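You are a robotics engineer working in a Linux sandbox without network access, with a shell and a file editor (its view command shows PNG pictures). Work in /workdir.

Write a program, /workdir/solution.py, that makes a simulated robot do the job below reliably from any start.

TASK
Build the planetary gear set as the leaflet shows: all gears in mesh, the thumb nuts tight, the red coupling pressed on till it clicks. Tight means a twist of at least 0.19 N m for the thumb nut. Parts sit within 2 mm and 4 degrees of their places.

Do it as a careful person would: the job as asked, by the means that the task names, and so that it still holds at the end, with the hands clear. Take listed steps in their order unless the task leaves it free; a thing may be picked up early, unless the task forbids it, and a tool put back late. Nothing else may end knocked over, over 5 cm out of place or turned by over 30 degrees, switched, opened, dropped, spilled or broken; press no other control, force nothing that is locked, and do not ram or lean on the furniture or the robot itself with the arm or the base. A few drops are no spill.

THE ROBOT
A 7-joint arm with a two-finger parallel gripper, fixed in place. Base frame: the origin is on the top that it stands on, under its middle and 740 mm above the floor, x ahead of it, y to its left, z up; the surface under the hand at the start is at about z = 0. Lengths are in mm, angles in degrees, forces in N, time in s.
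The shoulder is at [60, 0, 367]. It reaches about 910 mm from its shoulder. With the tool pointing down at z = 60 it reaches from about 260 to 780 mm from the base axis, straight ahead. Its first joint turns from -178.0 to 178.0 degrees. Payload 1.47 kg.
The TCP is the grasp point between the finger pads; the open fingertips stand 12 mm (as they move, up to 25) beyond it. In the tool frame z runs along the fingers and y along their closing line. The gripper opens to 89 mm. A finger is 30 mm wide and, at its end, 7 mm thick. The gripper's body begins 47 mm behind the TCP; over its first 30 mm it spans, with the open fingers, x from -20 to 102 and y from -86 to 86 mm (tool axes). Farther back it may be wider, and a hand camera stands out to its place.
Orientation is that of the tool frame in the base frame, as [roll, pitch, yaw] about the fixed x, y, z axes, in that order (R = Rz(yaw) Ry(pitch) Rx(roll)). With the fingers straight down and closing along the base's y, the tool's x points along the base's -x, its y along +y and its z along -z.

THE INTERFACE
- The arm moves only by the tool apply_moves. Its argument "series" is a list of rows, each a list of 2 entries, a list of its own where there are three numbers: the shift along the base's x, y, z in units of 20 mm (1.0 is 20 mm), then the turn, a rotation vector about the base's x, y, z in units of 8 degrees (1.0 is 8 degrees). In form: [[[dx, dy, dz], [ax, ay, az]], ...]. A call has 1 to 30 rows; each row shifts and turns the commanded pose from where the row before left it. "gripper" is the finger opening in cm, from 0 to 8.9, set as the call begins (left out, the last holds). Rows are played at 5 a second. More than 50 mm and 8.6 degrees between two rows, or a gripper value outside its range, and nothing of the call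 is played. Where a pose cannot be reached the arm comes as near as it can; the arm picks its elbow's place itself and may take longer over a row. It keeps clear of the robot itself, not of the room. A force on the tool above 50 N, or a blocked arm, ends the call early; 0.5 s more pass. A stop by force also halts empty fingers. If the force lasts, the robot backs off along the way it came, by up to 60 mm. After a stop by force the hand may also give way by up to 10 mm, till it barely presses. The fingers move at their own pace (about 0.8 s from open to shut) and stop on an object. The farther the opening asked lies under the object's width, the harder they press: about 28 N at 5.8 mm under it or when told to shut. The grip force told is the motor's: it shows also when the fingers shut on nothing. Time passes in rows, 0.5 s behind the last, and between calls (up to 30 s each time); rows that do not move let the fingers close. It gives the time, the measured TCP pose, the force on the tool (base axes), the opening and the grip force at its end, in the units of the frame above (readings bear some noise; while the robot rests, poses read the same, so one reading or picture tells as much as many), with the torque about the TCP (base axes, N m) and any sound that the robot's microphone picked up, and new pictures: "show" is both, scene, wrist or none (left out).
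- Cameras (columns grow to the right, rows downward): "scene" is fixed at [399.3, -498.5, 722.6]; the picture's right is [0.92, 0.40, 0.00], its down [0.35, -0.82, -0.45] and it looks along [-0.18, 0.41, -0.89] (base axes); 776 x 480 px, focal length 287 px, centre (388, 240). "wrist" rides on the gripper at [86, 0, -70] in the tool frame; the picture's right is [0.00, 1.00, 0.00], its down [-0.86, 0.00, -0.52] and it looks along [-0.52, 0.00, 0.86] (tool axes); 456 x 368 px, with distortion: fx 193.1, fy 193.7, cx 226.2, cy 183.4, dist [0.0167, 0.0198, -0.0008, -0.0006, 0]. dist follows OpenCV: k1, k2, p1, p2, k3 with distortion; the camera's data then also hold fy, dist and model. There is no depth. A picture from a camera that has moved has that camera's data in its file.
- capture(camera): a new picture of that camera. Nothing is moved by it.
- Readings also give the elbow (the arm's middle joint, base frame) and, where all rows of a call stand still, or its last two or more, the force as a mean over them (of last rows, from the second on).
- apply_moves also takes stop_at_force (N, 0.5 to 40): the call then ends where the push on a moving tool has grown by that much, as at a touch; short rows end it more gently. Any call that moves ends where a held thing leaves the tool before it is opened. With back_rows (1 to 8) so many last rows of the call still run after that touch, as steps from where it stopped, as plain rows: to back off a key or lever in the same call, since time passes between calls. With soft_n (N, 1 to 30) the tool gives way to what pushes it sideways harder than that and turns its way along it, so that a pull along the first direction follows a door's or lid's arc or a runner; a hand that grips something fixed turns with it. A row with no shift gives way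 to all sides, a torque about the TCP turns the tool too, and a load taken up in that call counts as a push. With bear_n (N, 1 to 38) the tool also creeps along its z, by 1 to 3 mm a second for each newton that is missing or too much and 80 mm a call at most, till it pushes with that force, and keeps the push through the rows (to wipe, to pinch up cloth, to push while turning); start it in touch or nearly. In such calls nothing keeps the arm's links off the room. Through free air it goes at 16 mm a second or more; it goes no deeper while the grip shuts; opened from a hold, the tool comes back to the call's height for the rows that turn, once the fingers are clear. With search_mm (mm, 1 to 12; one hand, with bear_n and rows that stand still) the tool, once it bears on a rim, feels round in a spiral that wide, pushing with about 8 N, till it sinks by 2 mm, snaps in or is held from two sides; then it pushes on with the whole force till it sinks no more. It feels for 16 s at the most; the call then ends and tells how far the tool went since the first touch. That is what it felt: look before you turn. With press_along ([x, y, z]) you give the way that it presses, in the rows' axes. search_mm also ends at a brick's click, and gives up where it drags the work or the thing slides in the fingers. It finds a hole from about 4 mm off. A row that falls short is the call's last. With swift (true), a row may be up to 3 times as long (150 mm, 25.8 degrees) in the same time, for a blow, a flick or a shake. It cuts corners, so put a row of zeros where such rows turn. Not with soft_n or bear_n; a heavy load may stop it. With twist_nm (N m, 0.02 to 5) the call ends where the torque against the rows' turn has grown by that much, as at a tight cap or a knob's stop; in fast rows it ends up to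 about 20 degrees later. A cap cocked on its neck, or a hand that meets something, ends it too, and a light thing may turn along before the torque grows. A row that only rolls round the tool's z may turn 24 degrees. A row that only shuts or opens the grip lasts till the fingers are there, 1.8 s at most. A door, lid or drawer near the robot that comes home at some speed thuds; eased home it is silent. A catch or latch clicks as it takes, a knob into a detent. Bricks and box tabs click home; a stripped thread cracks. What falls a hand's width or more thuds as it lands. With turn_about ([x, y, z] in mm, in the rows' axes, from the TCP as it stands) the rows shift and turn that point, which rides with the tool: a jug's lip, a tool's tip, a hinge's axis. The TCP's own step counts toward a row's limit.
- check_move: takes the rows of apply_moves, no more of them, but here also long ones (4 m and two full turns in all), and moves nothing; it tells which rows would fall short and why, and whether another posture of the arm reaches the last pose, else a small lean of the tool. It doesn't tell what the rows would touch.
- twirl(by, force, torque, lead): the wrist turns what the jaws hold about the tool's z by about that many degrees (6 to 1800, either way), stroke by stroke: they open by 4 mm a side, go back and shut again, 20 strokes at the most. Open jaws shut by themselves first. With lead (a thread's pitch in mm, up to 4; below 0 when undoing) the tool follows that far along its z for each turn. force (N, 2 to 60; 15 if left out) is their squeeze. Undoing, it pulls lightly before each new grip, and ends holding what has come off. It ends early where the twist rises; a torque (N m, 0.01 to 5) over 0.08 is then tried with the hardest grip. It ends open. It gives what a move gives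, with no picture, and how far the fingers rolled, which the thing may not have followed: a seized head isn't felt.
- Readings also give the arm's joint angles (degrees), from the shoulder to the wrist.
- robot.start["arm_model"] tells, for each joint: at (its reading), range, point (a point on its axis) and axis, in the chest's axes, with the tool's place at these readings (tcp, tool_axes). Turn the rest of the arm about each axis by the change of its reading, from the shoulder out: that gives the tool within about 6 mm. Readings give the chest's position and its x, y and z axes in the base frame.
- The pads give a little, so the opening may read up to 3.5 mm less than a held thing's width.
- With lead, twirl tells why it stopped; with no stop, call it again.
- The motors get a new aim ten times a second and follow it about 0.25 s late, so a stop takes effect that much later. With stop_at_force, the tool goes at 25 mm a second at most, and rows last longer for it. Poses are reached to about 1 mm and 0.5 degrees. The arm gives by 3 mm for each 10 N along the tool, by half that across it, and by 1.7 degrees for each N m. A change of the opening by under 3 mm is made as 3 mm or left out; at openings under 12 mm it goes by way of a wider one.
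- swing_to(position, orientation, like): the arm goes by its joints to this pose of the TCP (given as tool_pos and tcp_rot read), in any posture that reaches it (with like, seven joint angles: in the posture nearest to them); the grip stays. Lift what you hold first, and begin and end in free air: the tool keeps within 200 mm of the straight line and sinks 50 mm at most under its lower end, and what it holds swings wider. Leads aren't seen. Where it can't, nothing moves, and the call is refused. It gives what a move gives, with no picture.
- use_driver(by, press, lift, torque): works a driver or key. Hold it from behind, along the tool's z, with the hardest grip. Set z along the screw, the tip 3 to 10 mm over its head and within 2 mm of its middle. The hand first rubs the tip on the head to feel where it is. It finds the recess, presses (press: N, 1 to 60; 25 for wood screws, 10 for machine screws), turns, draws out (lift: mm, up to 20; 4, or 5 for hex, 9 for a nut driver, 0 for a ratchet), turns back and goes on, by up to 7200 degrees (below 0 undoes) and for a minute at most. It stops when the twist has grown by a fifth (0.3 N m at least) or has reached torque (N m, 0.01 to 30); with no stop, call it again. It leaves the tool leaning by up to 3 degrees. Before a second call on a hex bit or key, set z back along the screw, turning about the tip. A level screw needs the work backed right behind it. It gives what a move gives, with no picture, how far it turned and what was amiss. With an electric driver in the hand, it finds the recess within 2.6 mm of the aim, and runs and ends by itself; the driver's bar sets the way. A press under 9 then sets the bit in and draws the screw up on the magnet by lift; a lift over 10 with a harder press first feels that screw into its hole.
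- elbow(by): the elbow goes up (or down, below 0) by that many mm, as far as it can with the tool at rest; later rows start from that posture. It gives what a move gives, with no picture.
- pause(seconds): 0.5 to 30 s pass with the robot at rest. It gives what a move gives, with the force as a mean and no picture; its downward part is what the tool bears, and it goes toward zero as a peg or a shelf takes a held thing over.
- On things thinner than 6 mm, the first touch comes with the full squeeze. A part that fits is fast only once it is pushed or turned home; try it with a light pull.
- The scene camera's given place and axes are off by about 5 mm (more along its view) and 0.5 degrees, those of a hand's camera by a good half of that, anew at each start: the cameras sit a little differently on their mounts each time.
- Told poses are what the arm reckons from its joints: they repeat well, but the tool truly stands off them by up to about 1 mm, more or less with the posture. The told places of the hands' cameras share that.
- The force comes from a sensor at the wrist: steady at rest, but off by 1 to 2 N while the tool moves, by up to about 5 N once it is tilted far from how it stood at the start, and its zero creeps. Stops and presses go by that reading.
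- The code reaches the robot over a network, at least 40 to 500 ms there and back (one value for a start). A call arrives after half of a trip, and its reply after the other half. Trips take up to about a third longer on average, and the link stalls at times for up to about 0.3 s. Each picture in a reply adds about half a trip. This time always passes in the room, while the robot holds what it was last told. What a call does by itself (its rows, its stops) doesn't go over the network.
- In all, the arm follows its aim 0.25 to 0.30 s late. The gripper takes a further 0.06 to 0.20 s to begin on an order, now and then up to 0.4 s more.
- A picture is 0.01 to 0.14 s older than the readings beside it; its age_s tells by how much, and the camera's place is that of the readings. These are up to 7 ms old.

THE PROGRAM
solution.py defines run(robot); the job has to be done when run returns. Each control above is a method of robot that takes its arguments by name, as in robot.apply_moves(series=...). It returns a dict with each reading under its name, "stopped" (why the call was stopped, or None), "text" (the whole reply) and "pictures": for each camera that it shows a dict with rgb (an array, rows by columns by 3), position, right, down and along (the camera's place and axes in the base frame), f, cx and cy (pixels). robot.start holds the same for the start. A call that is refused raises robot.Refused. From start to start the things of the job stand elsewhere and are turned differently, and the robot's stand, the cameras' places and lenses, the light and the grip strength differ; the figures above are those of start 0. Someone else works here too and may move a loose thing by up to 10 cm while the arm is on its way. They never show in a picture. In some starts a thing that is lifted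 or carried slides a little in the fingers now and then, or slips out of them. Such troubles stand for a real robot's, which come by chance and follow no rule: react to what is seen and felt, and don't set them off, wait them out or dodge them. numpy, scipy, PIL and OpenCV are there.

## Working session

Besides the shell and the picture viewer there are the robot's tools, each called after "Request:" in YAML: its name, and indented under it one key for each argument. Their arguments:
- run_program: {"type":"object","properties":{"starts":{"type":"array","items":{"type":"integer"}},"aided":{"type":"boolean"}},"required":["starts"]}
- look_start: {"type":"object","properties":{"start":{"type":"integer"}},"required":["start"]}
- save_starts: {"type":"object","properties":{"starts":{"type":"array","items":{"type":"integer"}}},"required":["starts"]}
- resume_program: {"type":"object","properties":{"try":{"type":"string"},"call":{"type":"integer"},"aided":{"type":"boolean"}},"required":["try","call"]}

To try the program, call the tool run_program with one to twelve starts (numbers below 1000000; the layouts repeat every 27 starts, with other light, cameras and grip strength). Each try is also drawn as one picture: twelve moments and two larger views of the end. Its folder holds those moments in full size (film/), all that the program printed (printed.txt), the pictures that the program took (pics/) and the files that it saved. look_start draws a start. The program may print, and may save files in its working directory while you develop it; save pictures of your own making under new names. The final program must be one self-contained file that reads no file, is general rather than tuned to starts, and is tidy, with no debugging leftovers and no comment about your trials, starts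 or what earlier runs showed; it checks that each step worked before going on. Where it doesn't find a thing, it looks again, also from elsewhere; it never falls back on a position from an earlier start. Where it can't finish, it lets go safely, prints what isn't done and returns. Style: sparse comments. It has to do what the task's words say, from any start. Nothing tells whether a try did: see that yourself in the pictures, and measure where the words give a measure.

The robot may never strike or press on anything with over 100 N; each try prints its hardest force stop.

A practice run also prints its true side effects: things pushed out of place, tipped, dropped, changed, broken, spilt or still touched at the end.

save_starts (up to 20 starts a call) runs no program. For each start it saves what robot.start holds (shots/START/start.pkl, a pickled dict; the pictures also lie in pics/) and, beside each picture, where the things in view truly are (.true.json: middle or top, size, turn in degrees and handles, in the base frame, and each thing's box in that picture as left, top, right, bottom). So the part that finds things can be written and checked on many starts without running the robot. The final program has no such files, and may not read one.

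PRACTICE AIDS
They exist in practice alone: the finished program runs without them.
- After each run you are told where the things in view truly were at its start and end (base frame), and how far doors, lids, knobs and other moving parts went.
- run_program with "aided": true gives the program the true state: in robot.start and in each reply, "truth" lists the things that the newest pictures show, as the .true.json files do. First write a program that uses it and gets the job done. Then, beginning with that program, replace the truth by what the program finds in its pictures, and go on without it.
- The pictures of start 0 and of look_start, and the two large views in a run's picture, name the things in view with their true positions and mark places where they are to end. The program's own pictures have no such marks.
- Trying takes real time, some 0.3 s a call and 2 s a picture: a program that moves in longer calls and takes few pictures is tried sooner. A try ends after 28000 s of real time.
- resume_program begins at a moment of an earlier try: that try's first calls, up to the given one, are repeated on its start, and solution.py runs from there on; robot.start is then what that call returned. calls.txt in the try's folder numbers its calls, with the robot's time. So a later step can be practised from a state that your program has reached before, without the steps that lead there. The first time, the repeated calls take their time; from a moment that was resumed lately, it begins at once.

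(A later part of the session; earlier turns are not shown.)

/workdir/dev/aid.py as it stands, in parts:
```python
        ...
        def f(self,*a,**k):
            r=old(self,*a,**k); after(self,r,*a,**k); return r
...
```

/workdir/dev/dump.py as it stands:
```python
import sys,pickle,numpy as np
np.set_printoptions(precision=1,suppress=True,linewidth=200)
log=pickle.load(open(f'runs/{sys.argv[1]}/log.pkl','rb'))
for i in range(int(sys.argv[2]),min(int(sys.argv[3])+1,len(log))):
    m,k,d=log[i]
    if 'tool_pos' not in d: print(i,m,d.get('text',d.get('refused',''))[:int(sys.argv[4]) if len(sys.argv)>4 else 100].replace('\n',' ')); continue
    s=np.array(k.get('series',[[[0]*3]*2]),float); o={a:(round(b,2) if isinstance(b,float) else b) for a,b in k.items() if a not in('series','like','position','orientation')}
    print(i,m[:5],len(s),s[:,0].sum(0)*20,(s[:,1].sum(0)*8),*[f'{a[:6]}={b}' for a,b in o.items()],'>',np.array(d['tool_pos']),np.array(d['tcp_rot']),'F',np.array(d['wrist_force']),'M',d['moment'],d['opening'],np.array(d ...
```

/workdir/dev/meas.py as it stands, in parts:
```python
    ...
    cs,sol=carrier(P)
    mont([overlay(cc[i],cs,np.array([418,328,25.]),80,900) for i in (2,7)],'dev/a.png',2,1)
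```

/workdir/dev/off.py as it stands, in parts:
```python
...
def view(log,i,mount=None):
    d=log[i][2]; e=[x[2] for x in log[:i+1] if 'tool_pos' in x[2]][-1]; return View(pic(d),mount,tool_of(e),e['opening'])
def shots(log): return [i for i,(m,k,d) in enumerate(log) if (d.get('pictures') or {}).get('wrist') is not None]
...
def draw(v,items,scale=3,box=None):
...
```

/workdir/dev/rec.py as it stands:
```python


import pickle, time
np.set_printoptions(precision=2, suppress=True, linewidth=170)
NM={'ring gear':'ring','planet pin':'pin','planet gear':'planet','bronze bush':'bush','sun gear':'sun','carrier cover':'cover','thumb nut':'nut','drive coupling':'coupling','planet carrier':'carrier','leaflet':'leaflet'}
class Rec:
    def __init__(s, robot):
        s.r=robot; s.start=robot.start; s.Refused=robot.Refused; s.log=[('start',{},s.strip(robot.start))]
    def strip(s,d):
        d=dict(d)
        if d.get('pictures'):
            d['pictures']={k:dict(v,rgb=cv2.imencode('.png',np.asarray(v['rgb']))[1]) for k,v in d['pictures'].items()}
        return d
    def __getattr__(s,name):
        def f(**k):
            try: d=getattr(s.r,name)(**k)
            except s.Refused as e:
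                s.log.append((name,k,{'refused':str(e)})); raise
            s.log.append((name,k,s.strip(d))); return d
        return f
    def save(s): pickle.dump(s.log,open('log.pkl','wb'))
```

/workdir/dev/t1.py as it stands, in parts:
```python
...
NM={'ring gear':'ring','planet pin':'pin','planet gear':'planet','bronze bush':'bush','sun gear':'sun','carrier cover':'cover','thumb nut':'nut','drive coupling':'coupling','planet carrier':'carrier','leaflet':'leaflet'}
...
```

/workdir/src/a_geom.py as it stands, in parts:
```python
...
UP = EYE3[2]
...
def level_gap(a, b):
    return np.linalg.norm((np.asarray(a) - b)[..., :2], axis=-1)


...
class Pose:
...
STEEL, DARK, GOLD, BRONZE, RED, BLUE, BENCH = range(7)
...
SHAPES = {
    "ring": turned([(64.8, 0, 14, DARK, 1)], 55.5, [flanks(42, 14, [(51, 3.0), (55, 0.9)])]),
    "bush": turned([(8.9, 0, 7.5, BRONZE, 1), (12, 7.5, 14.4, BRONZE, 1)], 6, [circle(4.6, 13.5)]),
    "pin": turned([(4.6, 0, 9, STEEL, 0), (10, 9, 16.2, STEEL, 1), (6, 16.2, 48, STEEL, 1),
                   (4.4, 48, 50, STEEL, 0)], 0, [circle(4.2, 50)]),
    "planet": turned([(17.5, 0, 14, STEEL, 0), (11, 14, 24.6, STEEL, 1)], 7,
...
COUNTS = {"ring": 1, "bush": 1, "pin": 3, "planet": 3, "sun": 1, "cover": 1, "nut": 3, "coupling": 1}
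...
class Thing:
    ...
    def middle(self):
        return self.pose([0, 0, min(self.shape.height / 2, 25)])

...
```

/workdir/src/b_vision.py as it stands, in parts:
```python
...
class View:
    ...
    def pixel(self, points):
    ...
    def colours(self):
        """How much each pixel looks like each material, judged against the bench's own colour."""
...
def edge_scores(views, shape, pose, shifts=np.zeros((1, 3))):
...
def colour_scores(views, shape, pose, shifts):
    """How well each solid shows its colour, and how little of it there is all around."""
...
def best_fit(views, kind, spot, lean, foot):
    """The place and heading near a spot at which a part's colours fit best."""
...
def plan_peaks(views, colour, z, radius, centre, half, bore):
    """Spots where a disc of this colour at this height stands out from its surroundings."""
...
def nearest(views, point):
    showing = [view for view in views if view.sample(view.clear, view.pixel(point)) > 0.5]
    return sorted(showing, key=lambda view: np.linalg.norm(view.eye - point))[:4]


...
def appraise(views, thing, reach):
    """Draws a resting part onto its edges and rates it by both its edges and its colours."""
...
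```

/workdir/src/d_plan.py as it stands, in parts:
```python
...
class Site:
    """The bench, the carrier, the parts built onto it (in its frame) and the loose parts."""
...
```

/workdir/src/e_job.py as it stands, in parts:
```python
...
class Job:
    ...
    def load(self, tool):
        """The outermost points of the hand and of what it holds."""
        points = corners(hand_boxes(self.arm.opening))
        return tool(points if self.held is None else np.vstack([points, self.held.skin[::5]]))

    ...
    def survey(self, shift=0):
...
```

View /workdir/runs/014_start18/film.png

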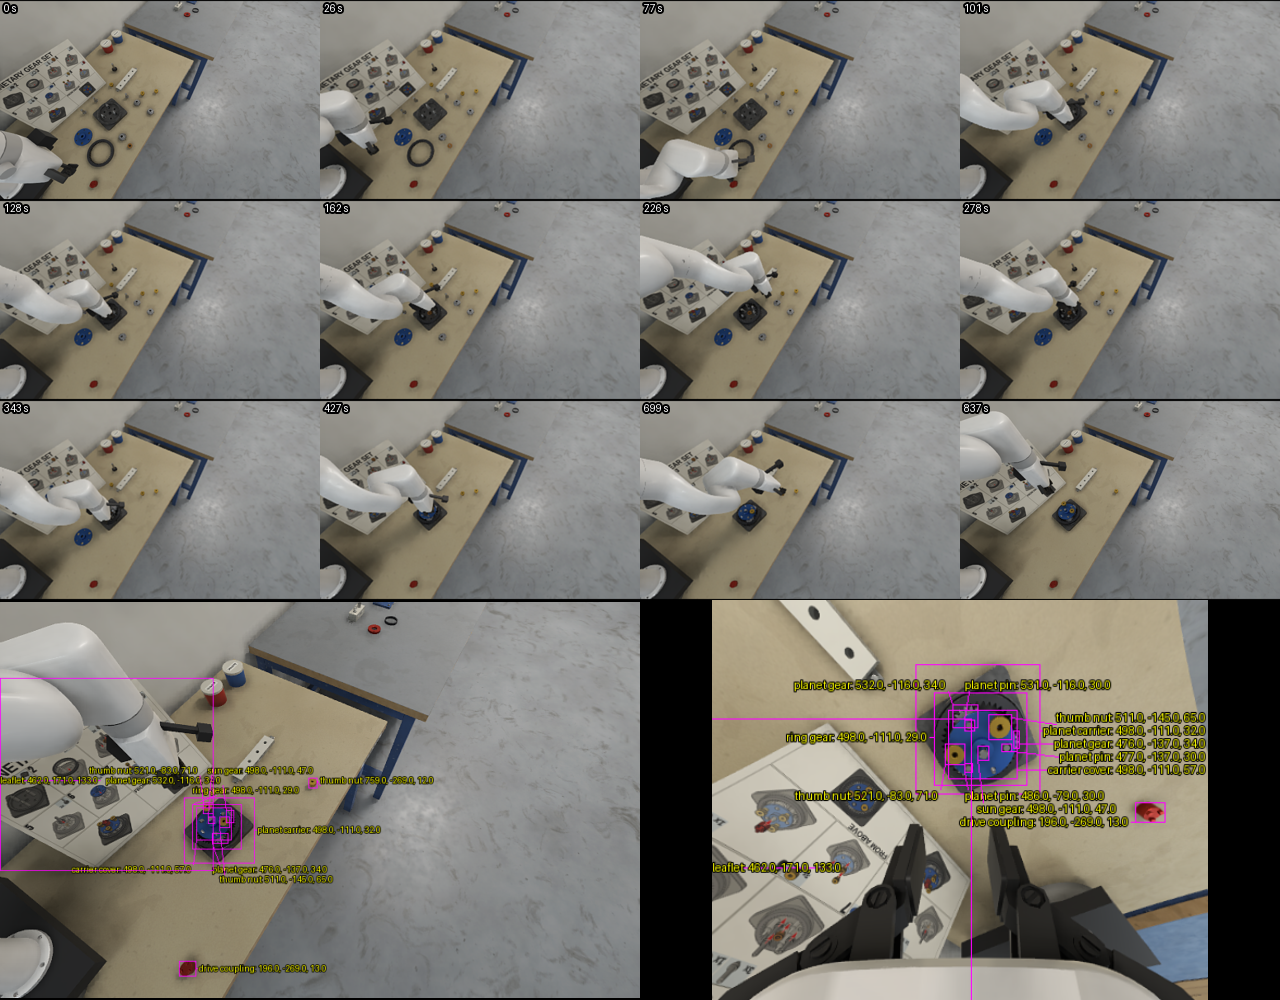

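```bash
cd /workdir
grep -v "match ring\|track True" runs/014_start20/notes.txt | awk '/fit pin 2/{f=1} {if(f||/survey/) print}' | cut -c1-420 | head -60
```

```text
26 t54 survey 13 planet 1.59 [290. 124.   0.] 0; nut 1.58 [605. 137.   0.] 0; cover 1.55 [843.  52.   0.] 0; nut 1.54 [ 434. -107.    0.] 0; nut 1.50 [243. 182.   0.] 0; ring 1.49 [670.   6.   0.] 0; planet 1.47 [404. 221.   0.] 0; bush 1.46 [319.  29.   0.] 0; planet 1.45 [ 302. -104.    0.] 0; coupling 1.45 [649. 192.   0.] 0; sun 1.29 [247.  31.   0.] 0; pin 1.17 [376. -86.   0.] 0; pin 1.14 [503. 164.   0.] 0
113 t218 ==== fit pin 2
129 t246 survey 10 nut 1.58 [605. 138.   0.] 0; planet 1.56 [290. 124.   0.] 0; cover 1.55 [843.  52.   0.] 0; planet 1.54 [404. 221.   0.] 0; nut 1.52 [ 434. -107.    0.] 0; nut 1.48 [243. 182.   0.] 0; coupling 1.44 [649. 193.   0.] 0; planet 1.40 [ 302. -104.    0.] 0; sun 1.28 [247.  31.   0.] 0; pin 0.84 [171. -27.  12.] 97
133 t268 sight sun 1.36 edge 0.47 moved [ 0.64 -0.5  -0.  ] err[-0.4 -0.8 -0.5] lean 0.0/0 dyaw 0.7
136 t272  feel left -0.47 side [-0.26 -0.91] F [0.2 0.  0.3] False
137 t274 GRASP sun [247.57  30.22  -0.  ] tilt 20.0 cost 2.05 op 12.0 gf 27.7 off [-0.26 -1.01 -0.45] q [ 32.   7. -21. 166.   6.  28.  -5.]
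139 t277 hold sun 0.46 [20.71  0.4  61.68] err[ 0.1 -0.6 -0.2] lean 0.4/0 dyaw -0.6
140 t279   STOP [363.4  78.6 115.4] stopped in row 5: the held thing left the tool; the commanded pose is now the measured one
140 t279 RECOVER <run_path>.Trouble: the sun slipped out of the fingers
142 t282 ==== fit pin 2
162 t317 survey 10 planet 1.65 [290. 124.  -0.] 0; nut 1.58 [605. 137.   0.] 0; nut 1.56 [ 434. -107.    0.] 0; cover 1.55 [843.  52.   0.] 0; planet 1.50 [404. 221.  -0.] 0; nut 1.48 [243. 181.   0.] 0; coupling 1.45 [649. 192.   0.] 0; planet 1.45 [ 302. -104.    0.] 0; sun 1.32 [343.  66.  22.] 104; pin 0.91 [170. -26.  12.] 97
166 t339 sight planet 1.56 edge 0.64 moved [-0.04  0.74 -0.  ] err[-0.9 -0.2  0.3] lean 0.0/0 dyaw 0.1
169 t343  feel left -0.28 side [0.9  1.01] F [-0.1  0.1  0.2] False
170 t344 GRASP planet [ 302.1  -103.21   -0.  ] tilt 0.0 cost 3.68 op 21.6 gf 28.0 off [ 0.7   1.01 -0.26] q [-19.  17.   6. 165.  36.  -3. -57.]
172 t347 hold planet 0.53 [-1.15  0.52 40.01] err[-1.7  0.  -0.4] lean 0.3/0 dyaw -0.3
174 t352 hold planet 0.65 [-0.78  0.99 40.19] err[-1.3 -0.2 -1. ] lean 0.7/1 dyaw 1.6
176 t356  feel left 7.12 side [ 0.57 -0.05] F [0.2 0.1 0.3] True
178 t359 SETDOWN 0 [ 519.39 -102.07   -0.  ]
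178 t359 ==== fit pin 2
182 t365 sight planet 1.67 edge 0.72 moved [-0.19 -0.09  0.  ] err[-1.1 -0.5  0.3] lean 0.0/0 dyaw -0.1
185 t369  feel left -0.46 side [0.24 0.72] F [-0.2  0.2  0.2] False
186 t370 GRASP planet [289.86 123.48   0.  ] tilt 0.0 cost 4.84 op 22.0 gf 28.4 off [-0.06  0.52 -0.46] q [ 31.  16.   4. 167.  24.  -3.  22.]
187 t372   STOP [290.  124.   85.2] stopped in row 4: the held thing left the tool; the commanded pose is now the measured one
187 t372 RECOVER <run_path>.Trouble: the planet slipped out of the fingers
189 t375 ==== fit pin 2
209 t410 survey 10 planet 1.65 [293. 128.   0.] 0; nut 1.58 [606. 138.   0.] 0; cover 1.57 [846.  52.   0.] 0; nut 1.56 [ 435. -107.    0.] 0; nut 1.50 [243. 181.   0.] 0; planet 1.49 [405. 221.   0.] 0; planet 1.49 [ 519. -103.    0.] 0; coupling 1.46 [650. 193.   0.] 0; sun 1.30 [344.  65.  22.] 104; pin 0.91 [170. -26.  12.] 97
213 t430 sight planet 1.6 edge 0.65 moved [-0.47 -0.42 -0.  ] err[-1.2 -1.3  0.3] lean 0.0/0 dyaw 0.1
216 t434  feel left -0.48 side [-0.4   0.92] F [-0.4 -0.2  0.5] False
217 t436 GRASP planet [292.8  127.68  -0.  ] tilt 0.0 cost 2.38 op 22.0 gf 28.1 off [-0.4   0.92 -0.36] q [ 45.  18.  -2. 162.  61.   1. -26.]
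219 t439 hold planet 0.51 [-0.18  0.35 39.9 ] err[-1.4 -0.7  0.1] lean 0.3/0 dyaw 0.3
221 t443 hold planet 0.48 [-0.59  0.71 39.77] err[-1.5 -1.1 -0.3] lean 0.3/0 dyaw -0.2
223 t447  feel left 7.79 side [0.62 0.91] F [-0.4 -0.3  0.3] True
225 t450 SETDOWN 0 [355.94 147.77  -0.  ]
225 t450 ==== fit pin 2
229 t454 sight sun 1.16 edge 0.5 moved [-1.1   1.07  0.  ] err[-2.3 -0.3 -0. ] lean 104.0/104 dyaw -0.8
232 t459  feel left 0.04 side [0.32 0.17] F [-0.2 -0.3  0.3] False
233 t461 GRASP sun [343.28  66.3   22.3 ] tilt 0.0 cost 81.24 op 11.6 gf 27.7 off [ 0.22  0.17 -0.07] q [ 50.  30. -26. 148.  66.  14. -36.]
235 t463 hold sun 0.56 [-42.5    0.62   4.1 ] err[-1.9 -0.2  0.8] lean 104.2/104 dyaw 0.0
237 t469 hold sun 0.53 [-42.06   0.27   3.45] err[-1.   0.3 -1. ] lean 104.9/104 dyaw -0.8
241 t475  feel left 7.71 side [-0.2   0.17] F [-0.2 -0.1  0.4] True
243 t478 SETDOWN 104.0 [658.46  48.13  22.21]
243 t478 ==== fit pin 2
245 t485   call swing_to {} [477.8  39.8 240. ] | None | []
249 t491 sight nut 1.6 edge 0.68 moved [ 0.93 -0.36  0.  ] err[-1.8 -0.8 -0.3] lean 0.0/0
252 t495  feel left -0.09 side [ 0.06 -0.47] F [-0.2 -0.2  0.4] False
253 t497 GRASP nut [243.24 180.17   0.  ] tilt 0.0 cost 0.0 op 24.8 gf 27.5 off [-0.04 -0.47  0.11] q [ 45.  18.  -7. 167. -22.  -6.  16.]
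255 t499 hold nut 0.57 [-0.15  0.38 33.67] err[-1.6 -1.5 -0.3] lean 0.2/0
257 t504 hold nut 0.61 [-0.08  0.69 33.64] err[-1.6 -0.7 -0. ] lean 0.2/0
261 t509  feel left 7.87 side [ 0.78 -0.16] F [ 0.1 -0.5  0.4] True
263 t513 SETDOWN 0 [473.53 178.98  -0.  ]
263 t513 ==== fit pin 2
267 t517 sight planet 1.51 edge 0.57 moved [0.02 0.43 0.  ] err[-1.9  0.1  0.3] lean 0.0/0 dyaw -0.2
270 t521  feel left 0.33 side [-0.18  0.02] F [ 0.  -0.3  0.5] False
271 t522 GRASP planet [356.08 149.08   0.  ] tilt 0.0 cost 0.35 op 22.0 gf 28.3 off [-0.28  0.02  0.44] q [ 18.  21.   5. 154. -18.   5.  14.]
273 t525 hold planet 0.47 [ 0.14  0.56 40.75] err[-1.5 -0.4  0. ] lean 0.4/0 dyaw -0.4
275 t528 hold planet 0.51 [ 0.47  0.78 40.92] err[-2.3 -0.4  0.4] lean 0.7/0 dyaw -0.9
278 t533  feel left 7.67 side [-0.68  0.41] F [-0.8 -0.5  0.4] True
280 t536 SETDOWN 0 [354.98  93.45  -0.  ]
280 t536 ==== fit pin 2
284 t540 sight planet 1.56 edge 0.63 moved [0.28 0.24 0.  ] err[-1.7 -0.3  0.3] lean 0.0/0 dyaw -0.5
```

```bash
cd /workdir; for s in 8 11 20; do echo == $s; grep -v "match ring\|track True" runs/014_start$s/notes.txt | awk '/fit nut 0|fit pin 2/{if('$s'==20||/nut/)f=1} {if(!f) print}' | awk '/GRASP/{ if($0!~/tilt 0.0/ || /ring/) print; next} /hold/{if($0~/lean [1-9]/) print; next} /sight/{if($5<1.15) print; next} /feel/{if(/True/ && ($5>7.6||$5<4.5)) print; next} /match/{if($5<0.5)print; next} /====|survey|place_carrier|INSERT.*True/{next} {print}' | cut -c1-200; done
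```

```text
== 8
2 t5   call swing_to {} [466.1  30.  329.9] | None | []
10 t23 calib [ 1.38  0.11 -2.16 -0.21  0.14  0.06] 0.62 err[0.5 0.4 0.5] lean 0.0/0 dyaw 0.2
32 t82  feel left 1.98 side [-0.69 -0.57] F [ 0.1 -0.1 -0.2] True
34 t84 GRASP ring [833.77 -30.6    0.  ] tilt 25.0 cost 11.47 op 14.7 gf 28.2 off [ 0.57 -0.9   1.51] q [  3.  72.  -2.  62.  11.  21. -14.]
44 t101 GRASP ring [809.72 -14.02  -0.  ] tilt 0.0 cost 1.49 op 14.7 gf 28.2 off [ 0.69 -0.06 -0.59] q [  9.  74. -23.  53.  26.  57.  69.]
48 t109 hold ring 0.72 [ -0.38 -56.42  26.  ] err[0.9 0.2 0.3] lean 1.2/1 dyaw -0.2
69 t139 hold bush 0.57 [ 9.24  0.49 33.25] err[0.9 0.2 0.3] lean 1.0/0
74 t147  feel left 12.4 side [0.48 0.05] F [-0.5  0.2  0.3] True
75 t150   call apply_moves {'bear_n': 8, 'search_mm': 4, 'press_along': [0, 0, -1]} [483.8  26.1  40. ] | stopped in row 3: it sank and bears again, or is held from two sides; the commanded pose is no
118 t213  feel left 13.72 side [-0.58 -0.1 ] F [-0.5 -0.4 -0.6] True
119 t231   call apply_moves {'bear_n': 8, 'search_mm': 4, 'press_along': [0, 0, -1]} [515.9  61.4  61.8] | None | ['the tool went since the first touch: [2.3, 2.8, -0.9]']
127 t244 sight pin 1.0 edge 0.49 moved [-0.3   0.13  0.  ] err[0.9 0.1 0. ] lean 0.0/0
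131 t250 GRASP pin [250.91 -85.86   0.  ] tilt 15.0 cost 5.9 op 11.9 gf 27.6 off [ 0.94 -0.54 -0.15] q [ 23.  10. -41. 166.  22.  23. -16.]
173 t315 hold planet 0.74 [ 0.62 -0.42 41.01] err[ 0.8 -0.6 -0.1] lean 1.3/0 dyaw 0.6
186 t336 sight planet 1.1 edge 0.37 moved [1.26 0.38 0.  ] err[2.8 1.1 0.3] lean 0.0/0 dyaw 0.5
190 t342 GRASP planet [184.81  26.08   0.  ] tilt 35.0 cost 25.97 op 21.7 gf 27.3 off [0.3  0.17 0.05] q [ 50.  21. -30. 162.  23.  38. -16.]
198 t354 SETDOWN 0 [352.57 103.39  -0.  ]
219 t389   call swing_to {} [479.2  32.2 239.8] | None | []
240 t421  match sun 0.46 err[0.6 1.2 0.7] lean 0.0/0 dyaw -0.2
== 11
2 t5   call swing_to {} [394.5  65.9 330. ] | None | []
10 t22 calib [-0.4   4.7   7.35 -0.3   0.14  0.08] 0.64 err[0.7 0.7 0.5] lean 0.0/0 dyaw -0.1
32 t77  feel left 2.4 side [-0.39  0.07] F [ 0.  -0.3  0.6] True
34 t79 GRASP ring [227.85 -15.9    0.  ] tilt 0.0 cost 8.07 op 15.6 gf 27.7 off [-0.39 -0.03 -0.19] q [  91.  -39. -127.  162. -103.   31.  -12.]
37 t86 hold ring 0.33 [  1.62 -57.    25.63] err[-0.3 -0.   1.2] lean 1.0/1 dyaw 1.0
40 t91 hold ring 0.71 [  2.31 -57.37  26.75] err[ 0.8  0.1 -0.6] lean 2.0/2 dyaw 0.2
50 t106   call swing_to {} [470.8  89.3 239.6] | None | []
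67 t130  feel left 12.48 side [0.66 0.35] F [-0.4 -0.2  0.7] True
68 t137   call apply_moves {'bear_n': 8, 'search_mm': 4, 'press_along': [0, 0, -1]} [423.2  78.4  39.7] | stopped in row 3: it sank and bears again, or is held from two sides; the commanded pose is no
101 t180 GRASP pin [779.04  51.48   0.  ] tilt 10.0 cost 2.06 op 12.0 gf 27.7 off [ 0.25 -0.38  0.86] q [  2.  64.   3.  65.  -1.  41. -10.]
119 t212 GRASP pin [802.33 -49.13   0.  ] tilt 15.0 cost 3.91 op 12.0 gf 27.8 off [-0.15 -0.86  0.35] q [-4. 67.  1. 62. -1. 36.  1.]
127 t226  feel left 12.81 side [ 0.11 -0.01] F [-0.1 -1.  -0.8] True
128 t243   call apply_moves {'bear_n': 8, 'search_mm': 4, 'press_along': [0, 0, -1]} [422.6  51.4  64. ] | None | ['the tool went since the first touch: [0.3, 0.7, -2.1]']
165 t296 hold planet 0.77 [ 0.2   0.36 41.42] err[ 0.1  0.  -0.3] lean 1.3/0 dyaw -0.5
186 t326 hold planet 0.74 [ 0.27  0.28 40.69] err[0.7 0.6 0. ] lean 1.1/1 dyaw -0.1
204 t352 GRASP sun [840.95  47.87   0.  ] tilt 25.0 cost 3.5 op 12.0 gf 28.3 off [0.1  0.15 0.48] q [ 2. 70.  2. 61. -3. 24.  1.]
210 t362  feel left 7.92 side [1.14 0.12] F [1.4 0.2 0.6] True
212 t364 SETDOWN 0 [584.6  84.1  -0. ]
238 t402 GRASP cover [175.06 162.5    0.  ] tilt 20.0 cost 25.02 op 29.3 gf 27.7 off [ 0.14  0.11 -0.71] q [ 26.  16.  20. 166.  17.  17.  15.]
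241 t407 hold cover 0.62 [18.51  0.2  30.63] err[1.2 0.2 0.2] lean 26.7/27 dyaw -3.6
245 t413  feel left 22.4 side [-0.33  0.49] F [-1.9 -0.3 -0.1] True
247 t416  feel left 22.29 side [-0.04 -0.06] F [-1.8 -0.6  0.1] True
== 20
2 t5   call swing_to {} [458.2  37.4 329.3] | None | []
10 t24 calib [-1.08  0.32 -3.05 -0.09  0.07  0.08] 0.62 err[-1.2 -0.5  0.5] lean 0.0/0 dyaw -0.4
32 t84  feel left 0.99 side [0.51 0.82] F [-0.3 -0.1  0.4] True
34 t86 GRASP ring [671.51   6.97   0.  ] tilt 0.0 cost -6.32 op 16.4 gf 27.9 off [ 0.01  0.22 -1.09] q [ 12.  53.  -7.  92.   9.  36. -10.]
40 t99 hold ring 0.64 [-2.86 56.7  27.6 ] err[-1.3  0.7  0.3] lean 2.0/2 dyaw -0.2
100 t194 hold pin 0.59 [ 0.38  0.2  58.59] err[-1.2 -0.  -0.2] lean 1.0/1
107 t205  feel left 15.02 side [0.21 0.1 ] F [ 0.2 -0.4  0.1] True
108 t210   call apply_moves {'bear_n': 8, 'search_mm': 4, 'press_along': [0, 0, -1]} [518.3  57.1  63.2] | stopped in row 3: it sank and bears again, or is held from two sides; the commanded pose is n
113 t218  match pin 0.48 err[-1.4 -0.2  0.1] lean 0.0/0
```

```bash
cd /workdir; cat > /tmp/d.py <<'E'
exec(open('dev/off.py').read())
log=pickle.load(open('runs/014_start20/log.pkl','rb')); st=pickle.load(open('runs/014_start20/states.pkl','rb'))[1]
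V=[view(log,i,st['mount']) for i in shots(log) if 10<i<=26]
P=Pose(np.array([158.,19,0]))
ims=[draw(v,[(SHAPES['pin'],P)],1) for v in V[:3]]
print([ (round(edge_scores([v],SHAPES['pin'],P)[0],2), round(colour_scores([v],SHAPES['pin'],P,np.zeros((1,3)))[0],2)) for v in V[:3]])
cv2.imwrite('dev/a.png',np.hstack([np.vstack([V[0].rgb[:,:,::-1],(V[0].colours[[BENCH,DARK,STEEL]].transpose(1,2,0)*255).astype(np.uint8)]),draw(V[0],[],2)]))
E
python3 /tmp/d.py
```

```text
[(np.float64(0.35), np.float64(0.41)), (np.float64(0.35), np.float64(0.33)), (np.float64(0.33), np.float64(0.38))]
```

View /workdir/dev/a.png

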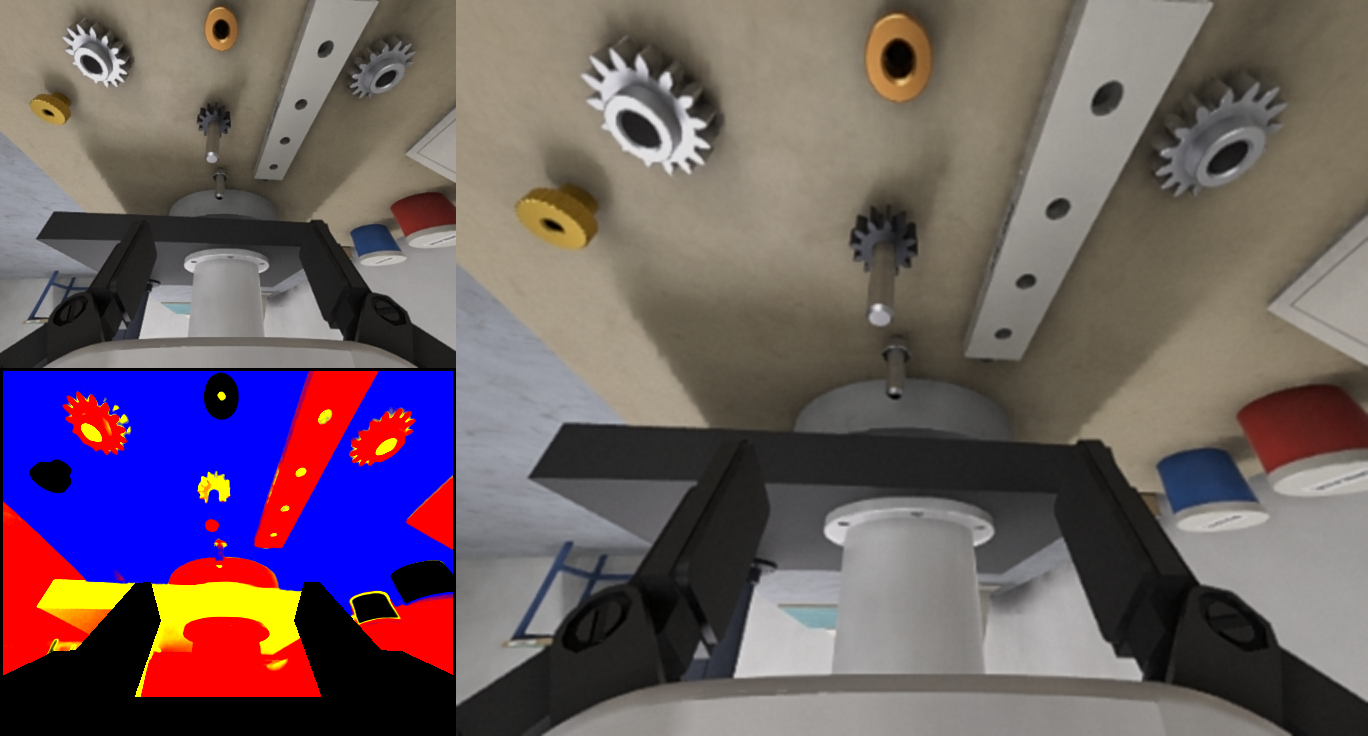

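```bash
cd /workdir; cat > /tmp/d.py <<'E'
exec(open('dev/off.py').read())
import sys
for s in (20,8,11,18):
    log=pickle.load(open(f'runs/014_start{s}/log.pkl','rb')); st=pickle.load(open(f'runs/014_start{s}/states.pkl','rb'))[0]
    V=[view(log,i,st['mount']) for i in shots(log) if 10<i<=26]; T=[t for t in log[0][2]['truth']]+[t for i in shots(log)[:12] for t in log[i][2].get('truth',[])]
    site=Site(Pose(*st['carrier'])); F=[]
    od=detect
    def det(*a):
        r=od(*a); F.extend(r); return r
    detect=det; t0=time.time(); site.survey(V,COUNTS,[]); detect=od
    for kind in ('pin','sun'):
        print(s,kind,round(time.time()-t0),[(round(f.score,2),int(f.pose.lean),'T' if min(level_gap(f.middle,np.array(t['centre'])) for t in T if NM.get(t['name'])==kind)<6 else tuple(f.middle[:2].astype(int).tolist())) for f in sorted(F,key=lambda f:-f.score) if f.kind==kind][:8])
E
python3 /tmp/d.py
```

```text
20 pin 23 [(1.17, 0, 'T'), (1.14, 0, 'T'), (0.91, 97, (668, 61)), (0.87, 97, (646, -48)), (0.84, 97, (612, -1)), (0.81, 97, (690, -43)), (0.81, 97, (649, -48)), (0.76, 97, (725, -1))]
20 sun 23 [(1.29, 0, 'T'), (1.15, 0, 'T'), (0.69, 104, (241, 30)), (0.68, 0, (294, -219)), (0.62, 0, (298, -223)), (0.55, 0, (726, 20)), (0.54, 0, (726, 22)), (0.47, 0, (497, -198))]
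8 pin 22 [(1.31, 0, 'T'), (1.25, 0, 'T'), (1.13, 0, 'T'), (0.89, 97, (816, -83)), (0.89, 97, (834, 25)), (0.88, 97, (783, -56)), (0.87, 97, (178, 19)), (0.86, 97, (785, -1))]
8 sun 22 [(1.34, 0, 'T'), (1.13, 0, 'T'), (0.69, 0, (308, -212)), (0.64, 0, (311, -217)), (0.61, 104, 'T'), (0.56, 0, (767, -11)), (0.55, 0, (768, -14)), (0.54, 0, (510, -201))]
11 pin 20 [(1.33, 0, 'T'), (1.31, 0, 'T'), (1.3, 0, 'T'), (1.0, 97, (223, -69)), (0.99, 97, (173, -14)), (0.94, 97, (249, -66)), (0.92, 97, (184, 18)), (0.88, 97, (278, 5))]
11 sun 20 [(1.32, 0, 'T'), (1.11, 0, 'T'), (0.74, 0, (357, 311)), (0.74, 0, (352, 315)), (0.72, 104, 'T'), (0.69, 0, (614, 295)), (0.67, 0, (614, 296)), (0.57, 0, (178, -25))]
18 pin 21 [(1.21, 0, 'T'), (1.19, 0, 'T'), (1.09, 0, 'T'), (0.91, 97, (261, -197)), (0.91, 97, (365, -179)), (0.89, 97, (319, -257)), (0.89, 97, (369, -213)), (0.88, 97, (263, -219))]
18 sun 21 [(1.22, 0, 'T'), (0.97, 0, 'T'), (0.75, 0, (577, 79)), (0.75, 0, (578, 81)), (0.74, 104, (766, 70)), (0.71, 0, (522, 87)), (0.69, 0, (523, 84)), (0.62, 104, (266, -216))]
```

```bash
cd /workdir; cat > /tmp/d.py <<'E'
exec(open('dev/off.py').read())
s=20
log=pickle.load(open(f'runs/014_start{s}/log.pkl','rb')); st=pickle.load(open(f'runs/014_start{s}/states.pkl','rb'))[0]
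P=np.array([158.,19,0]); site=Site(Pose(*st['carrier']))
for lo,hi in ((10,26),(113,129),(142,162)):
  V=[view(log,i,st['mount']) for i in shots(log) if lo<i<=hi]
  pk=plan_peaks(V,STEEL,16.2,10,np.array([500,40]),520,0); d=level_gap(pk,P); print(len(pk),d.argmin(),d.min(),pk[d.argmin()])
  f=best_fit(nearest(V,P),'pin',P,0,0); a=appraise(nearest(V,P),f,2.5); print(f.pose.p,f.score,a.pose.p,a.score,[(v.eye.round(),edge_scores([v],SHAPES['pin'],a.pose).round(2)) for v in nearest(V,P)])
ims=[]
for v in nearest(V,P):
    c=v.pixel(P+UP*25).astype(int); cr=lambda im:cv2.resize(cv2.copyMakeBorder(im,30,30,30,30,0)[c[1]:c[1]+60,c[0]:c[0]+60],None,fx=4,fy=4,interpolation=cv2.INTER_CUBIC)
    ims.append(np.vstack([cr(v.rgb[:,:,::-1].copy()),cr((v.colours[[BENCH,DARK,STEEL]].transpose(1,2,0)*255).astype(np.uint8).copy())]))
cv2.imwrite('dev/a.png',np.hstack(ims))
E
python3 /tmp/d.py
```

```text
169 41 1.4142135623730951 [157.  18.   0.]
[156.  18.   0.] 0.4346045530905326 [155.66  18.52   0.  ] 0.8200555277247694 [(array([367.,  29., 185.]), array([0.4])), (array([421., 106., 270.]), array([0.4])), (array([436., -33., 269.]), array([0.4])), (array([545.,  47., 398.]), array([0.33]))]
165 9 2.23606797749979 [160.  18.   0.]
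[158.  19.   0.] 0.3543411583222421 [155.1   18.39   0.  ] 0.7005415313176964 [(array([402.,  33., 184.]), array([0.4])), (array([457., 109., 269.]), array([0.39])), (array([470., -31., 270.]), array([0.36])), (array([580.,  50., 397.]), array([0.11]))]
160 24 1.4142135623730951 [157.  18.   0.]
[156.  18.   0.] 0.4055455728153431 [155.17  17.96   0.  ] 0.8140647842383271 [(array([366.,  30., 183.]), array([0.42])), (array([415.,  24., 209.]), array([0.43])), (array([406., 124., 207.]), array([0.38])), (array([422., 106., 270.]), array([0.43]))]
```

View /workdir/dev/a.png

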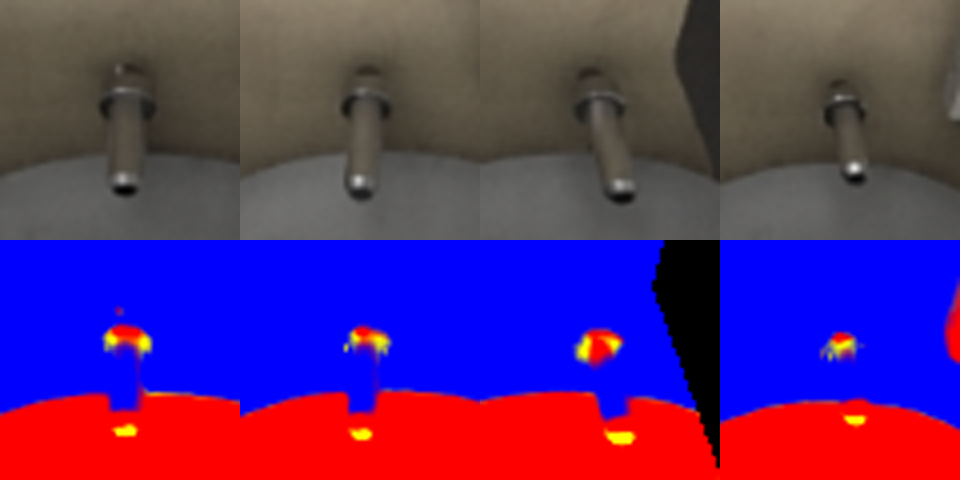

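```bash
cd /workdir; grep "GRASP\|STOP\|SETDOWN" runs/014_start20/notes.txt | cut -c1-75 | awk '{printf "%s %s %s %s %s %s | ", $1,$2,$3,$4,$5,$6} END{print ""}'; python3 dev/dump.py 014_start20 137 140 | cut -c1-170; python3 dev/dump.py 014_start20 186 187| cut -c1-170; for c in $(grep STOP runs/014_start20/notes.txt | tail -2 | cut -d' ' -f1); do python3 dev/dump.py 014_start20 $((c-3)) $c| cut -c1-170; done; grep -h "hold " runs/014_start*/notes.txt | awk '{print $4,$5}' | sort | awk '{a[$1]=a[$1]" "$2} END{for(k in a) print k,a[k]}'; python3 dev/dump.py 014_start11 238 252 | cut -c1-170; grep -A22 "GRASP cover" runs/014_start11/notes.txt | cut -c1-150 | grep -v "match ring"
```

```text
34 t86 GRASP ring [671.51 6.97 | 55 t121 GRASP bush [318.27 28.27 | 76 t154 GRASP pin [503.84 164.13 | 97 t189 GRASP pin [376.46 -85.7 | 137 t274 GRASP sun [247.57 30.22 | 140 t279 STOP [363.4 78.6 115.4] | 170 t344 GRASP planet [ 302.1 | 178 t359 SETDOWN 0 [ 519.39 | 186 t370 GRASP planet [289.86 123.48 | 187 t372 STOP [290. 124. 85.2] | 217 t436 GRASP planet [292.8 127.68 | 225 t450 SETDOWN 0 [355.94 147.77 | 233 t461 GRASP sun [343.28 66.3 | 243 t478 SETDOWN 104.0 [658.46 48.13 | 253 t497 GRASP nut [243.24 180.17 | 263 t513 SETDOWN 0 [473.53 178.98 | 271 t522 GRASP planet [356.08 149.08 | 280 t536 SETDOWN 0 [354.98 93.45 | 288 t546 GRASP planet [355.26 93.7 | 296 t559 SETDOWN 0 [355.56 146.7 | 304 t568 GRASP planet [355.2 146.89 | 312 t581 SETDOWN 0 [355.85 93.27 | 320 t591 GRASP planet [356.08 93.38 | 330 t606 SETDOWN 0 [355.25 147.04 | 338 t615 GRASP planet [355.09 147.15 | 346 t628 SETDOWN 0 [356.1 92.94 | 354 t638 GRASP planet [356.6 93.55 | 363 t652 SETDOWN 0 [355.42 146.97 | 371 t661 GRASP planet [355.35 147.22 | 374 t665 STOP [355.4 92.5 97. | 406 t734 GRASP planet [341.51 139.36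 | 415 t749 SETDOWN 0 [359.8 78.24 | 423 t758 GRASP planet [359.95 78.26 | 431 t771 SETDOWN 0 [362.93 131. | 439 t781 GRASP planet [363. 131.71 | 448 t796 SETDOWN 0 [322.62 166.73 | 458 t811 GRASP planet [322.14 166.57 | 467 t826 SETDOWN 0 [362.98 131.1 | 475 t835 GRASP planet [363.06 131.52 | 478 t840 STOP [321.7 166.8 89.3] | 508 t907 GRASP planet [314.31 177.33 | 517 t921 SETDOWN 0 [362.31 131.53 | 527 t936 GRASP planet [362.48 131.15 | 537 t952 SETDOWN 0 [321.16 167.04 | 545 t962 GRASP planet [321.45 166.91 | 554 t976 SETDOWN 0 [362.84 131.48 | 562 t985 GRASP planet [363.19 131.58 | 572 t1001 SETDOWN 0 [321.72 165.8 | 580 t1010 GRASP planet [321.68 165.85 | 590 t1025 SETDOWN 0 [362.3 130.6 | 598 t1035 GRASP planet [362.58 130.86 | 607 t1049 SETDOWN 0 [321.6 166.28 | 
137 apply 1 [0. 0. 0.] [0. 0. 0.] grippe=0.0 > [249.7  29.6  65.1] [-180.    20.     9.3] F [0.3 0.  0.2] M [0.01, 0.03, 0.02] 12.0 [ 32   7 -21 166   6  28  -5] 
138 apply 4 [ 0.  0. 45.] [0. 0. 0.] > [249.6  30.  110.5] [179.9  20.    9.3] F [ 0.   0.2 -1.3] M [-0.04, -0.01, 0.03] 12.0 [ 31  -8 -23 167  -5  40   4] 
139 apply 1 [0. 0. 0.] [0. 0. 0.] show=wrist > [249.8  30.1 110.3] [179.9  20.    9.3] F [ 0.4  0.1 -1.2] M [-0.03, 0.04, 0.01] 12.0 [ 31  -8 -23 167  -5  40   4] 
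140 apply 6 [112.2  48.1 -25.3] [0.1 0.4 5.2] > [363.4  78.6 115.4] [-179.8   20.4   14.2] F [0.7 0.1 0. ] M [-0.01, 0.07, 0.01] 0.0 [ 39  12 -24 143   7  47  -5] stopped
186 apply 1 [0. 0. 0.] [0. 0. 0.] grippe=0.0 > [289.8 124.   39.9] [179.8   0.  -11.4] F [-0.1 -0.1  1.7] M [0.01, -0.01, 0.02] 22.0 [ 31  16   4 167  24  -3  22] 
187 apply 4 [ 0.  0. 45.] [0. 0. 0.] > [290.  124.   85.2] [-179.9    0.1  -11.4] F [-0.1  0.1  0.2] M [-0.02, -0.01, 0.02] 0.0 [ 54   1 -25 170   4   9  37] stopped in r
371 apply 1 [0. 0. 0.] [0. 0. 0.] grippe=0.0 > [354.7 146.4  41.2] [-179.6    0.1   26.5] F [-0.7 -0.7  0.5] M [0.07, -0.03, 0.02] 22.0 [ -1  23  17 152 -46   9  34] 
372 apply 4 [ 0.  0. 45.] [0. 0. 0.] > [354.2 146.7  86.2] [-179.7    0.    26.6] F [-0.1 -0.3 -1.1] M [0.04, -0.01, 0.02] 22.0 [-16  12  37 156 -27  16  19] 
373 apply 1 [0. 0. 0.] [0. 0. 0.] show=wrist > [354.3 146.8  85.9] [-179.7    0.1   26.5] F [-0.1 -0.4 -0.9] M [0.06, -0.01, 0.01] 22.0 [-16  12  36 156 -27  16  19] 
374 apply 5 [  0.2 -53.6 -24.7] [-0.1 -0.6 -9. ] > [355.4  92.5  97. ] [-179.9   -0.7   17.4] F [ 0.  -0.4  0.4] M [0.06, 0.01, 0.02] 0.0 [-29   5  42 162 -15  14  10] st
475 apply 1 [0. 0. 0.] [0. 0. 0.] grippe=0.0 > [362.8 131.7  40.6] [179.8   0.   23.5] F [-0.3 -0.1  0.8] M [0.0, -0.04, 0.01] 22.0 [ 13  21   5 154 -24   5  18] 
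476 apply 4 [ 0.  0. 45.] [0. 0. 0.] > [362.2 131.2  85.4] [179.9   0.   23.5] F [-0.2 -0.3 -0.7] M [0.03, -0.03, 0.01] 22.0 [  3  10  18 157 -13  14  10] 
477 apply 1 [0. 0. 0.] [0. 0. 0.] show=wrist > [362.6 131.4  85.3] [179.9   0.   23.6] F [ 0.  -0.3 -1. ] M [0.03, -0.01, 0.01] 22.0 [  3  10  18 157 -13  14  10] 
478 apply 5 [-41.2  35.4 -24.7] [-0.1  0.5  8.9] > [321.7 166.8  89.3] [-179.8    0.3   32.3] F [-0.3 -0.3  0.6] M [0.03, -0.05, 0.02] 0.0 [  5   7  24 161 -11  14   8] s
nut  0.57 0.59 0.61 0.63 0.63 0.65 0.67 0.71 0.71 0.72 0.73 0.77
twirl  {'by':
ring  0.23 0.33 0.62 0.64 0.67 0.69 0.71 0.72
bush  0.56 0.57 0.61 0.64 0.65 0.65 0.69 0.7
pin  0.39 0.39 0.4 0.45 0.47 0.47 0.48 0.48 0.49 0.5 0.52 0.54 0.56 0.56 0.57 0.59 0.6 0.61 0.61 0.61 0.69 0.71
sun  0.4 0.42 0.46 0.46 0.48 0.48 0.53 0.56 0.57 0.58 0.64
planet  0.41 0.44 0.45 0.45 0.45 0.45 0.45 0.45 0.46 0.46 0.47 0.47 0.47 0.47 0.47 0.48 0.48 0.48 0.48 0.48 0.48 0.48 0.49 0.49 0.49 0.49 0.49 0.49 0.5 0.5 0.5 0.5 0.51 0.51 0.51 0.51 0.51 0.51 0.53 0.54 0.54 0.54 0.58 0.59 0.59 0.6 0.62 0.65 0.73 0.74 0.74 0.74 0.74 0.75 0.76 0.77 0.78 0.79
cover  0.62 0.63 0.67
238 apply 1 [0. 0. 0.] [0. 0. 0.] grippe=0.0 > [174.4 162.4  35.9] [-180.    20.2   14.3] F [-1.3 -0.7  2.7] M [-0.09, -0.12, -0.06] 29.3 [ 26  16  20 166  17  17  15] 
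239 apply 4 [ 0.  0. 45.] [0. 0. 0.] > [173.7 162.1  81.1] [-180.    20.2   14.4] F [-1.  -0.6 -1.5] M [0.07, -0.12, -0.01] 29.3 [ 24   1  24 168  22  30  13] 
240 apply 11 [260.3 -81.3  41.7] [ -0.   -0.  -17.5] > [434.5  80.9 123. ] [-179.9   19.9   -3.1] F [-0.7 -0.4 -1.5] M [0.05, -0.08, -0.02] 28.9 [  4  19   6 129   3  52 
241 apply 1 [0. 0. 0.] [0. 0. 0.] show=wrist > [434.2  81.5 123.4] [-179.9   19.9   -3. ] F [-0.8 -0.3 -1.2] M [0.02, -0.1, -0.01] 28.9 [  4  19   7 129   3  52  11] 
242 apply 4 [10.2 -1.8 -1.9] [ 1.8 26.6 -0.8] > [445.1  79.4 120.9] [-179.7   46.6   -3.8] F [-1.9 -0.6 -1.5] M [0.04, -0.2, -0.07] 28.9 [ 2 41  6 98  5 87 10] 
243 apply 1 [-0.7  0.3  0.6] [ 0.1 -0.   0.1] > [444.8  79.7 121.4] [-179.7   46.5   -3.7] F [-1.8 -0.4 -1.4] M [0.02, -0.19, -0.04] 28.9 [ 2 41  6 98  5 86 10] 
244 apply 1 [-0.4  0.   0.1] [0.1 0.1 0. ] > [443.6  79.9 122.1] [-179.7   46.4   -3.7] F [-1.9 -0.4 -1.5] M [0.03, -0.19, -0.05] 28.9 [ 2 41  6 99  5 86 10] 
245 apply 19 [  0.8  -0.2 -45.6] [0.1 0.2 0. ] stop_a=5 > [444.1  80.2  98.9] [-179.5   46.9   -3. ] F [-1.9 -0.3 -0.1] M [0.03, -0.19, 0.0] 28.9 [ 2 44  6 97  4 85  9] s
246 apply 2 [ 0.3 -0.2  2. ] [-0.1 -0.3  1. ] > [444.3  79.8 101.6] [-179.6   46.5   -2.3] F [-1.4 -0.2 -1.5] M [0.03, -0.15, -0.05] 28.9 [ 2 44  6 98  4 85  9] 
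247 apply 11 [  0.1   0.2 -25.1] [-0.   0.1  0.2] stop_a=5 > [444.4  79.9  98.8] [-179.6   46.7   -2.4] F [-1.8 -0.6  0.1] M [0.04, -0.12, -0.07] 28.9 [ 2 44  6 98  4 85 
248 apply 2 [ 0.  -0.4  2. ] [-0.  -0.1 -2.7] > [444.2  79.6 100.5] [-179.6   46.6   -4.9] F [-1.4  0.  -1.5] M [0.0, -0.18, -0.03] 28.9 [ 2 43  6 98  5 84 10] 
249 apply 10 [  0.2  -0.1 -24. ] [-0.  -0.  -0.2] stop_a=5 > [445.   79.4  81.9] [-179.6   46.6   -4.9] F [-2.1 -0.7 -0.4] M [0.07, -0.12, -0.09] 28.9 [ 2 46  6 97  5 83 
250 apply 1 [0. 0. 0.] [0. 0. 0.] grippe=3.53 > [444.6  79.6  81.9] [-179.6   46.4   -5.2] F [-1.9 -0.5 -0.1] M [0.03, -0.19, -0.06] 35.5 [ 2 46  6 98  5 82 10] 
251 apply 4 [ 0.  0. 40.] [0. 0. 0.] > [443.6  79.3 121.4] [-179.6   46.3   -5.2] F [-2.6 -0.3 -0.3] M [0.01, -0.23, -0.04] 35.5 [ 1 41  6 99  6 86 10] 
252 apply 9 [-18.4  -1.1   6.6] [  2.7 -51.   17.4] grippe=7.0 > [425.4  78.5 128.4] [179.9  -5.2  12.1] F [ 0.5 -0.2 -0.1] M [0.02, 0.07, 0.0] 69.5 [  4   4   8 153  -2 
238 t402 GRASP cover [175.06 162.5    0.  ] tilt 20.0 cost 25.02 op 29.3 gf 27.7 off [ 0.14  0.11 -0.71] q [ 26.  16.  20. 166.  17.  17.  15.]
241 t407 hold cover 0.62 [18.51  0.2  30.63] err[1.2 0.2 0.2] lean 26.7/27 dyaw -3.6
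241 t407 track True [434.94  80.32   0.01] -81.16
245 t413  feel left 22.4 side [-0.33  0.49] F [-1.9 -0.3 -0.1] True
247 t416  feel left 22.29 side [-0.04 -0.06] F [-1.8 -0.6  0.1] True
249 t419  feel left 5.39 side [ 0.59 -0.06] F [-2.1 -0.7 -0.4] True
249 t419 INSERT cover 0 True foot [ 0.17  0.54 47.4 ] q [ 2. 46.  6. 97.  5. 83. 10.]
253 t426 track True [434.27  80.81  -0.14] -81.11
253 t426  match cover 0.66 err[ 0.3  0.8 -0.3] lean 0.0/0 dyaw -0.3
253 t426 ==== fit nut 0
256 t430 sight nut 1.69 edge 0.74 moved [ 0.49 -0.05  0.  ] err[-0.6  0.2 -0.3] lean 0.0/0
259 t433  feel left 0.2 side [-0.3 -0.2] F [ 0.  -0.4  0.2] False
260 t434 GRASP nut [ 458.4 -109.8    0. ] tilt 0.0 cost -0.16 op 23.9 gf 27.8 off [ 0.1  -0.3   0.61] q [-16.  29.   0. 139.   0.  12. -30.]
263 t439 hold nut 0.67 [-0.2  -0.49 34.32] err[-0.2  0.8 -0.8] lean 0.2/0
263 t439 track True [435.13  80.72  -0.03] -81.23
265 t441  feel left -0.25 side [-0.33 -0.93] F [ 0.1 -0.5 -0.6] False
266 t442 hold nut 0.72 [-0.37 -0.81 34.16] err[-0.3  1.3  0.1] lean 0.3/1
266 t442 track True [435.18  80.9    0.1 ] -81.23
270 t447  feel left 5.55 side [-0.24  0.06] F [-0.1 -0.5  0.8] True
270 t447 INSERT nut 0 True foot [-0.21 -0.21 59.56] q [  8.  16.  -1. 143.   2.  20.  44.]
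277 t457  feel left -0.2 side [0.58 0.56] F [-0.1 -0.2  0.1] False
281 t525   call twirl {'by': 1800, 'force': 15, 'torque': 0.24, 'lead': 1.0} [447.2  52.1  97. ] | None | ['fingers rolled: 950.0', 'strokes: 6']
285 t593   call twirl {'by': 1800, 'force': 15, 'torque': 0.24, 'lead': 1.0} [443.   50.9  98.3] | None | ['fingers rolled: 720.0', 'strokes: 5']
```

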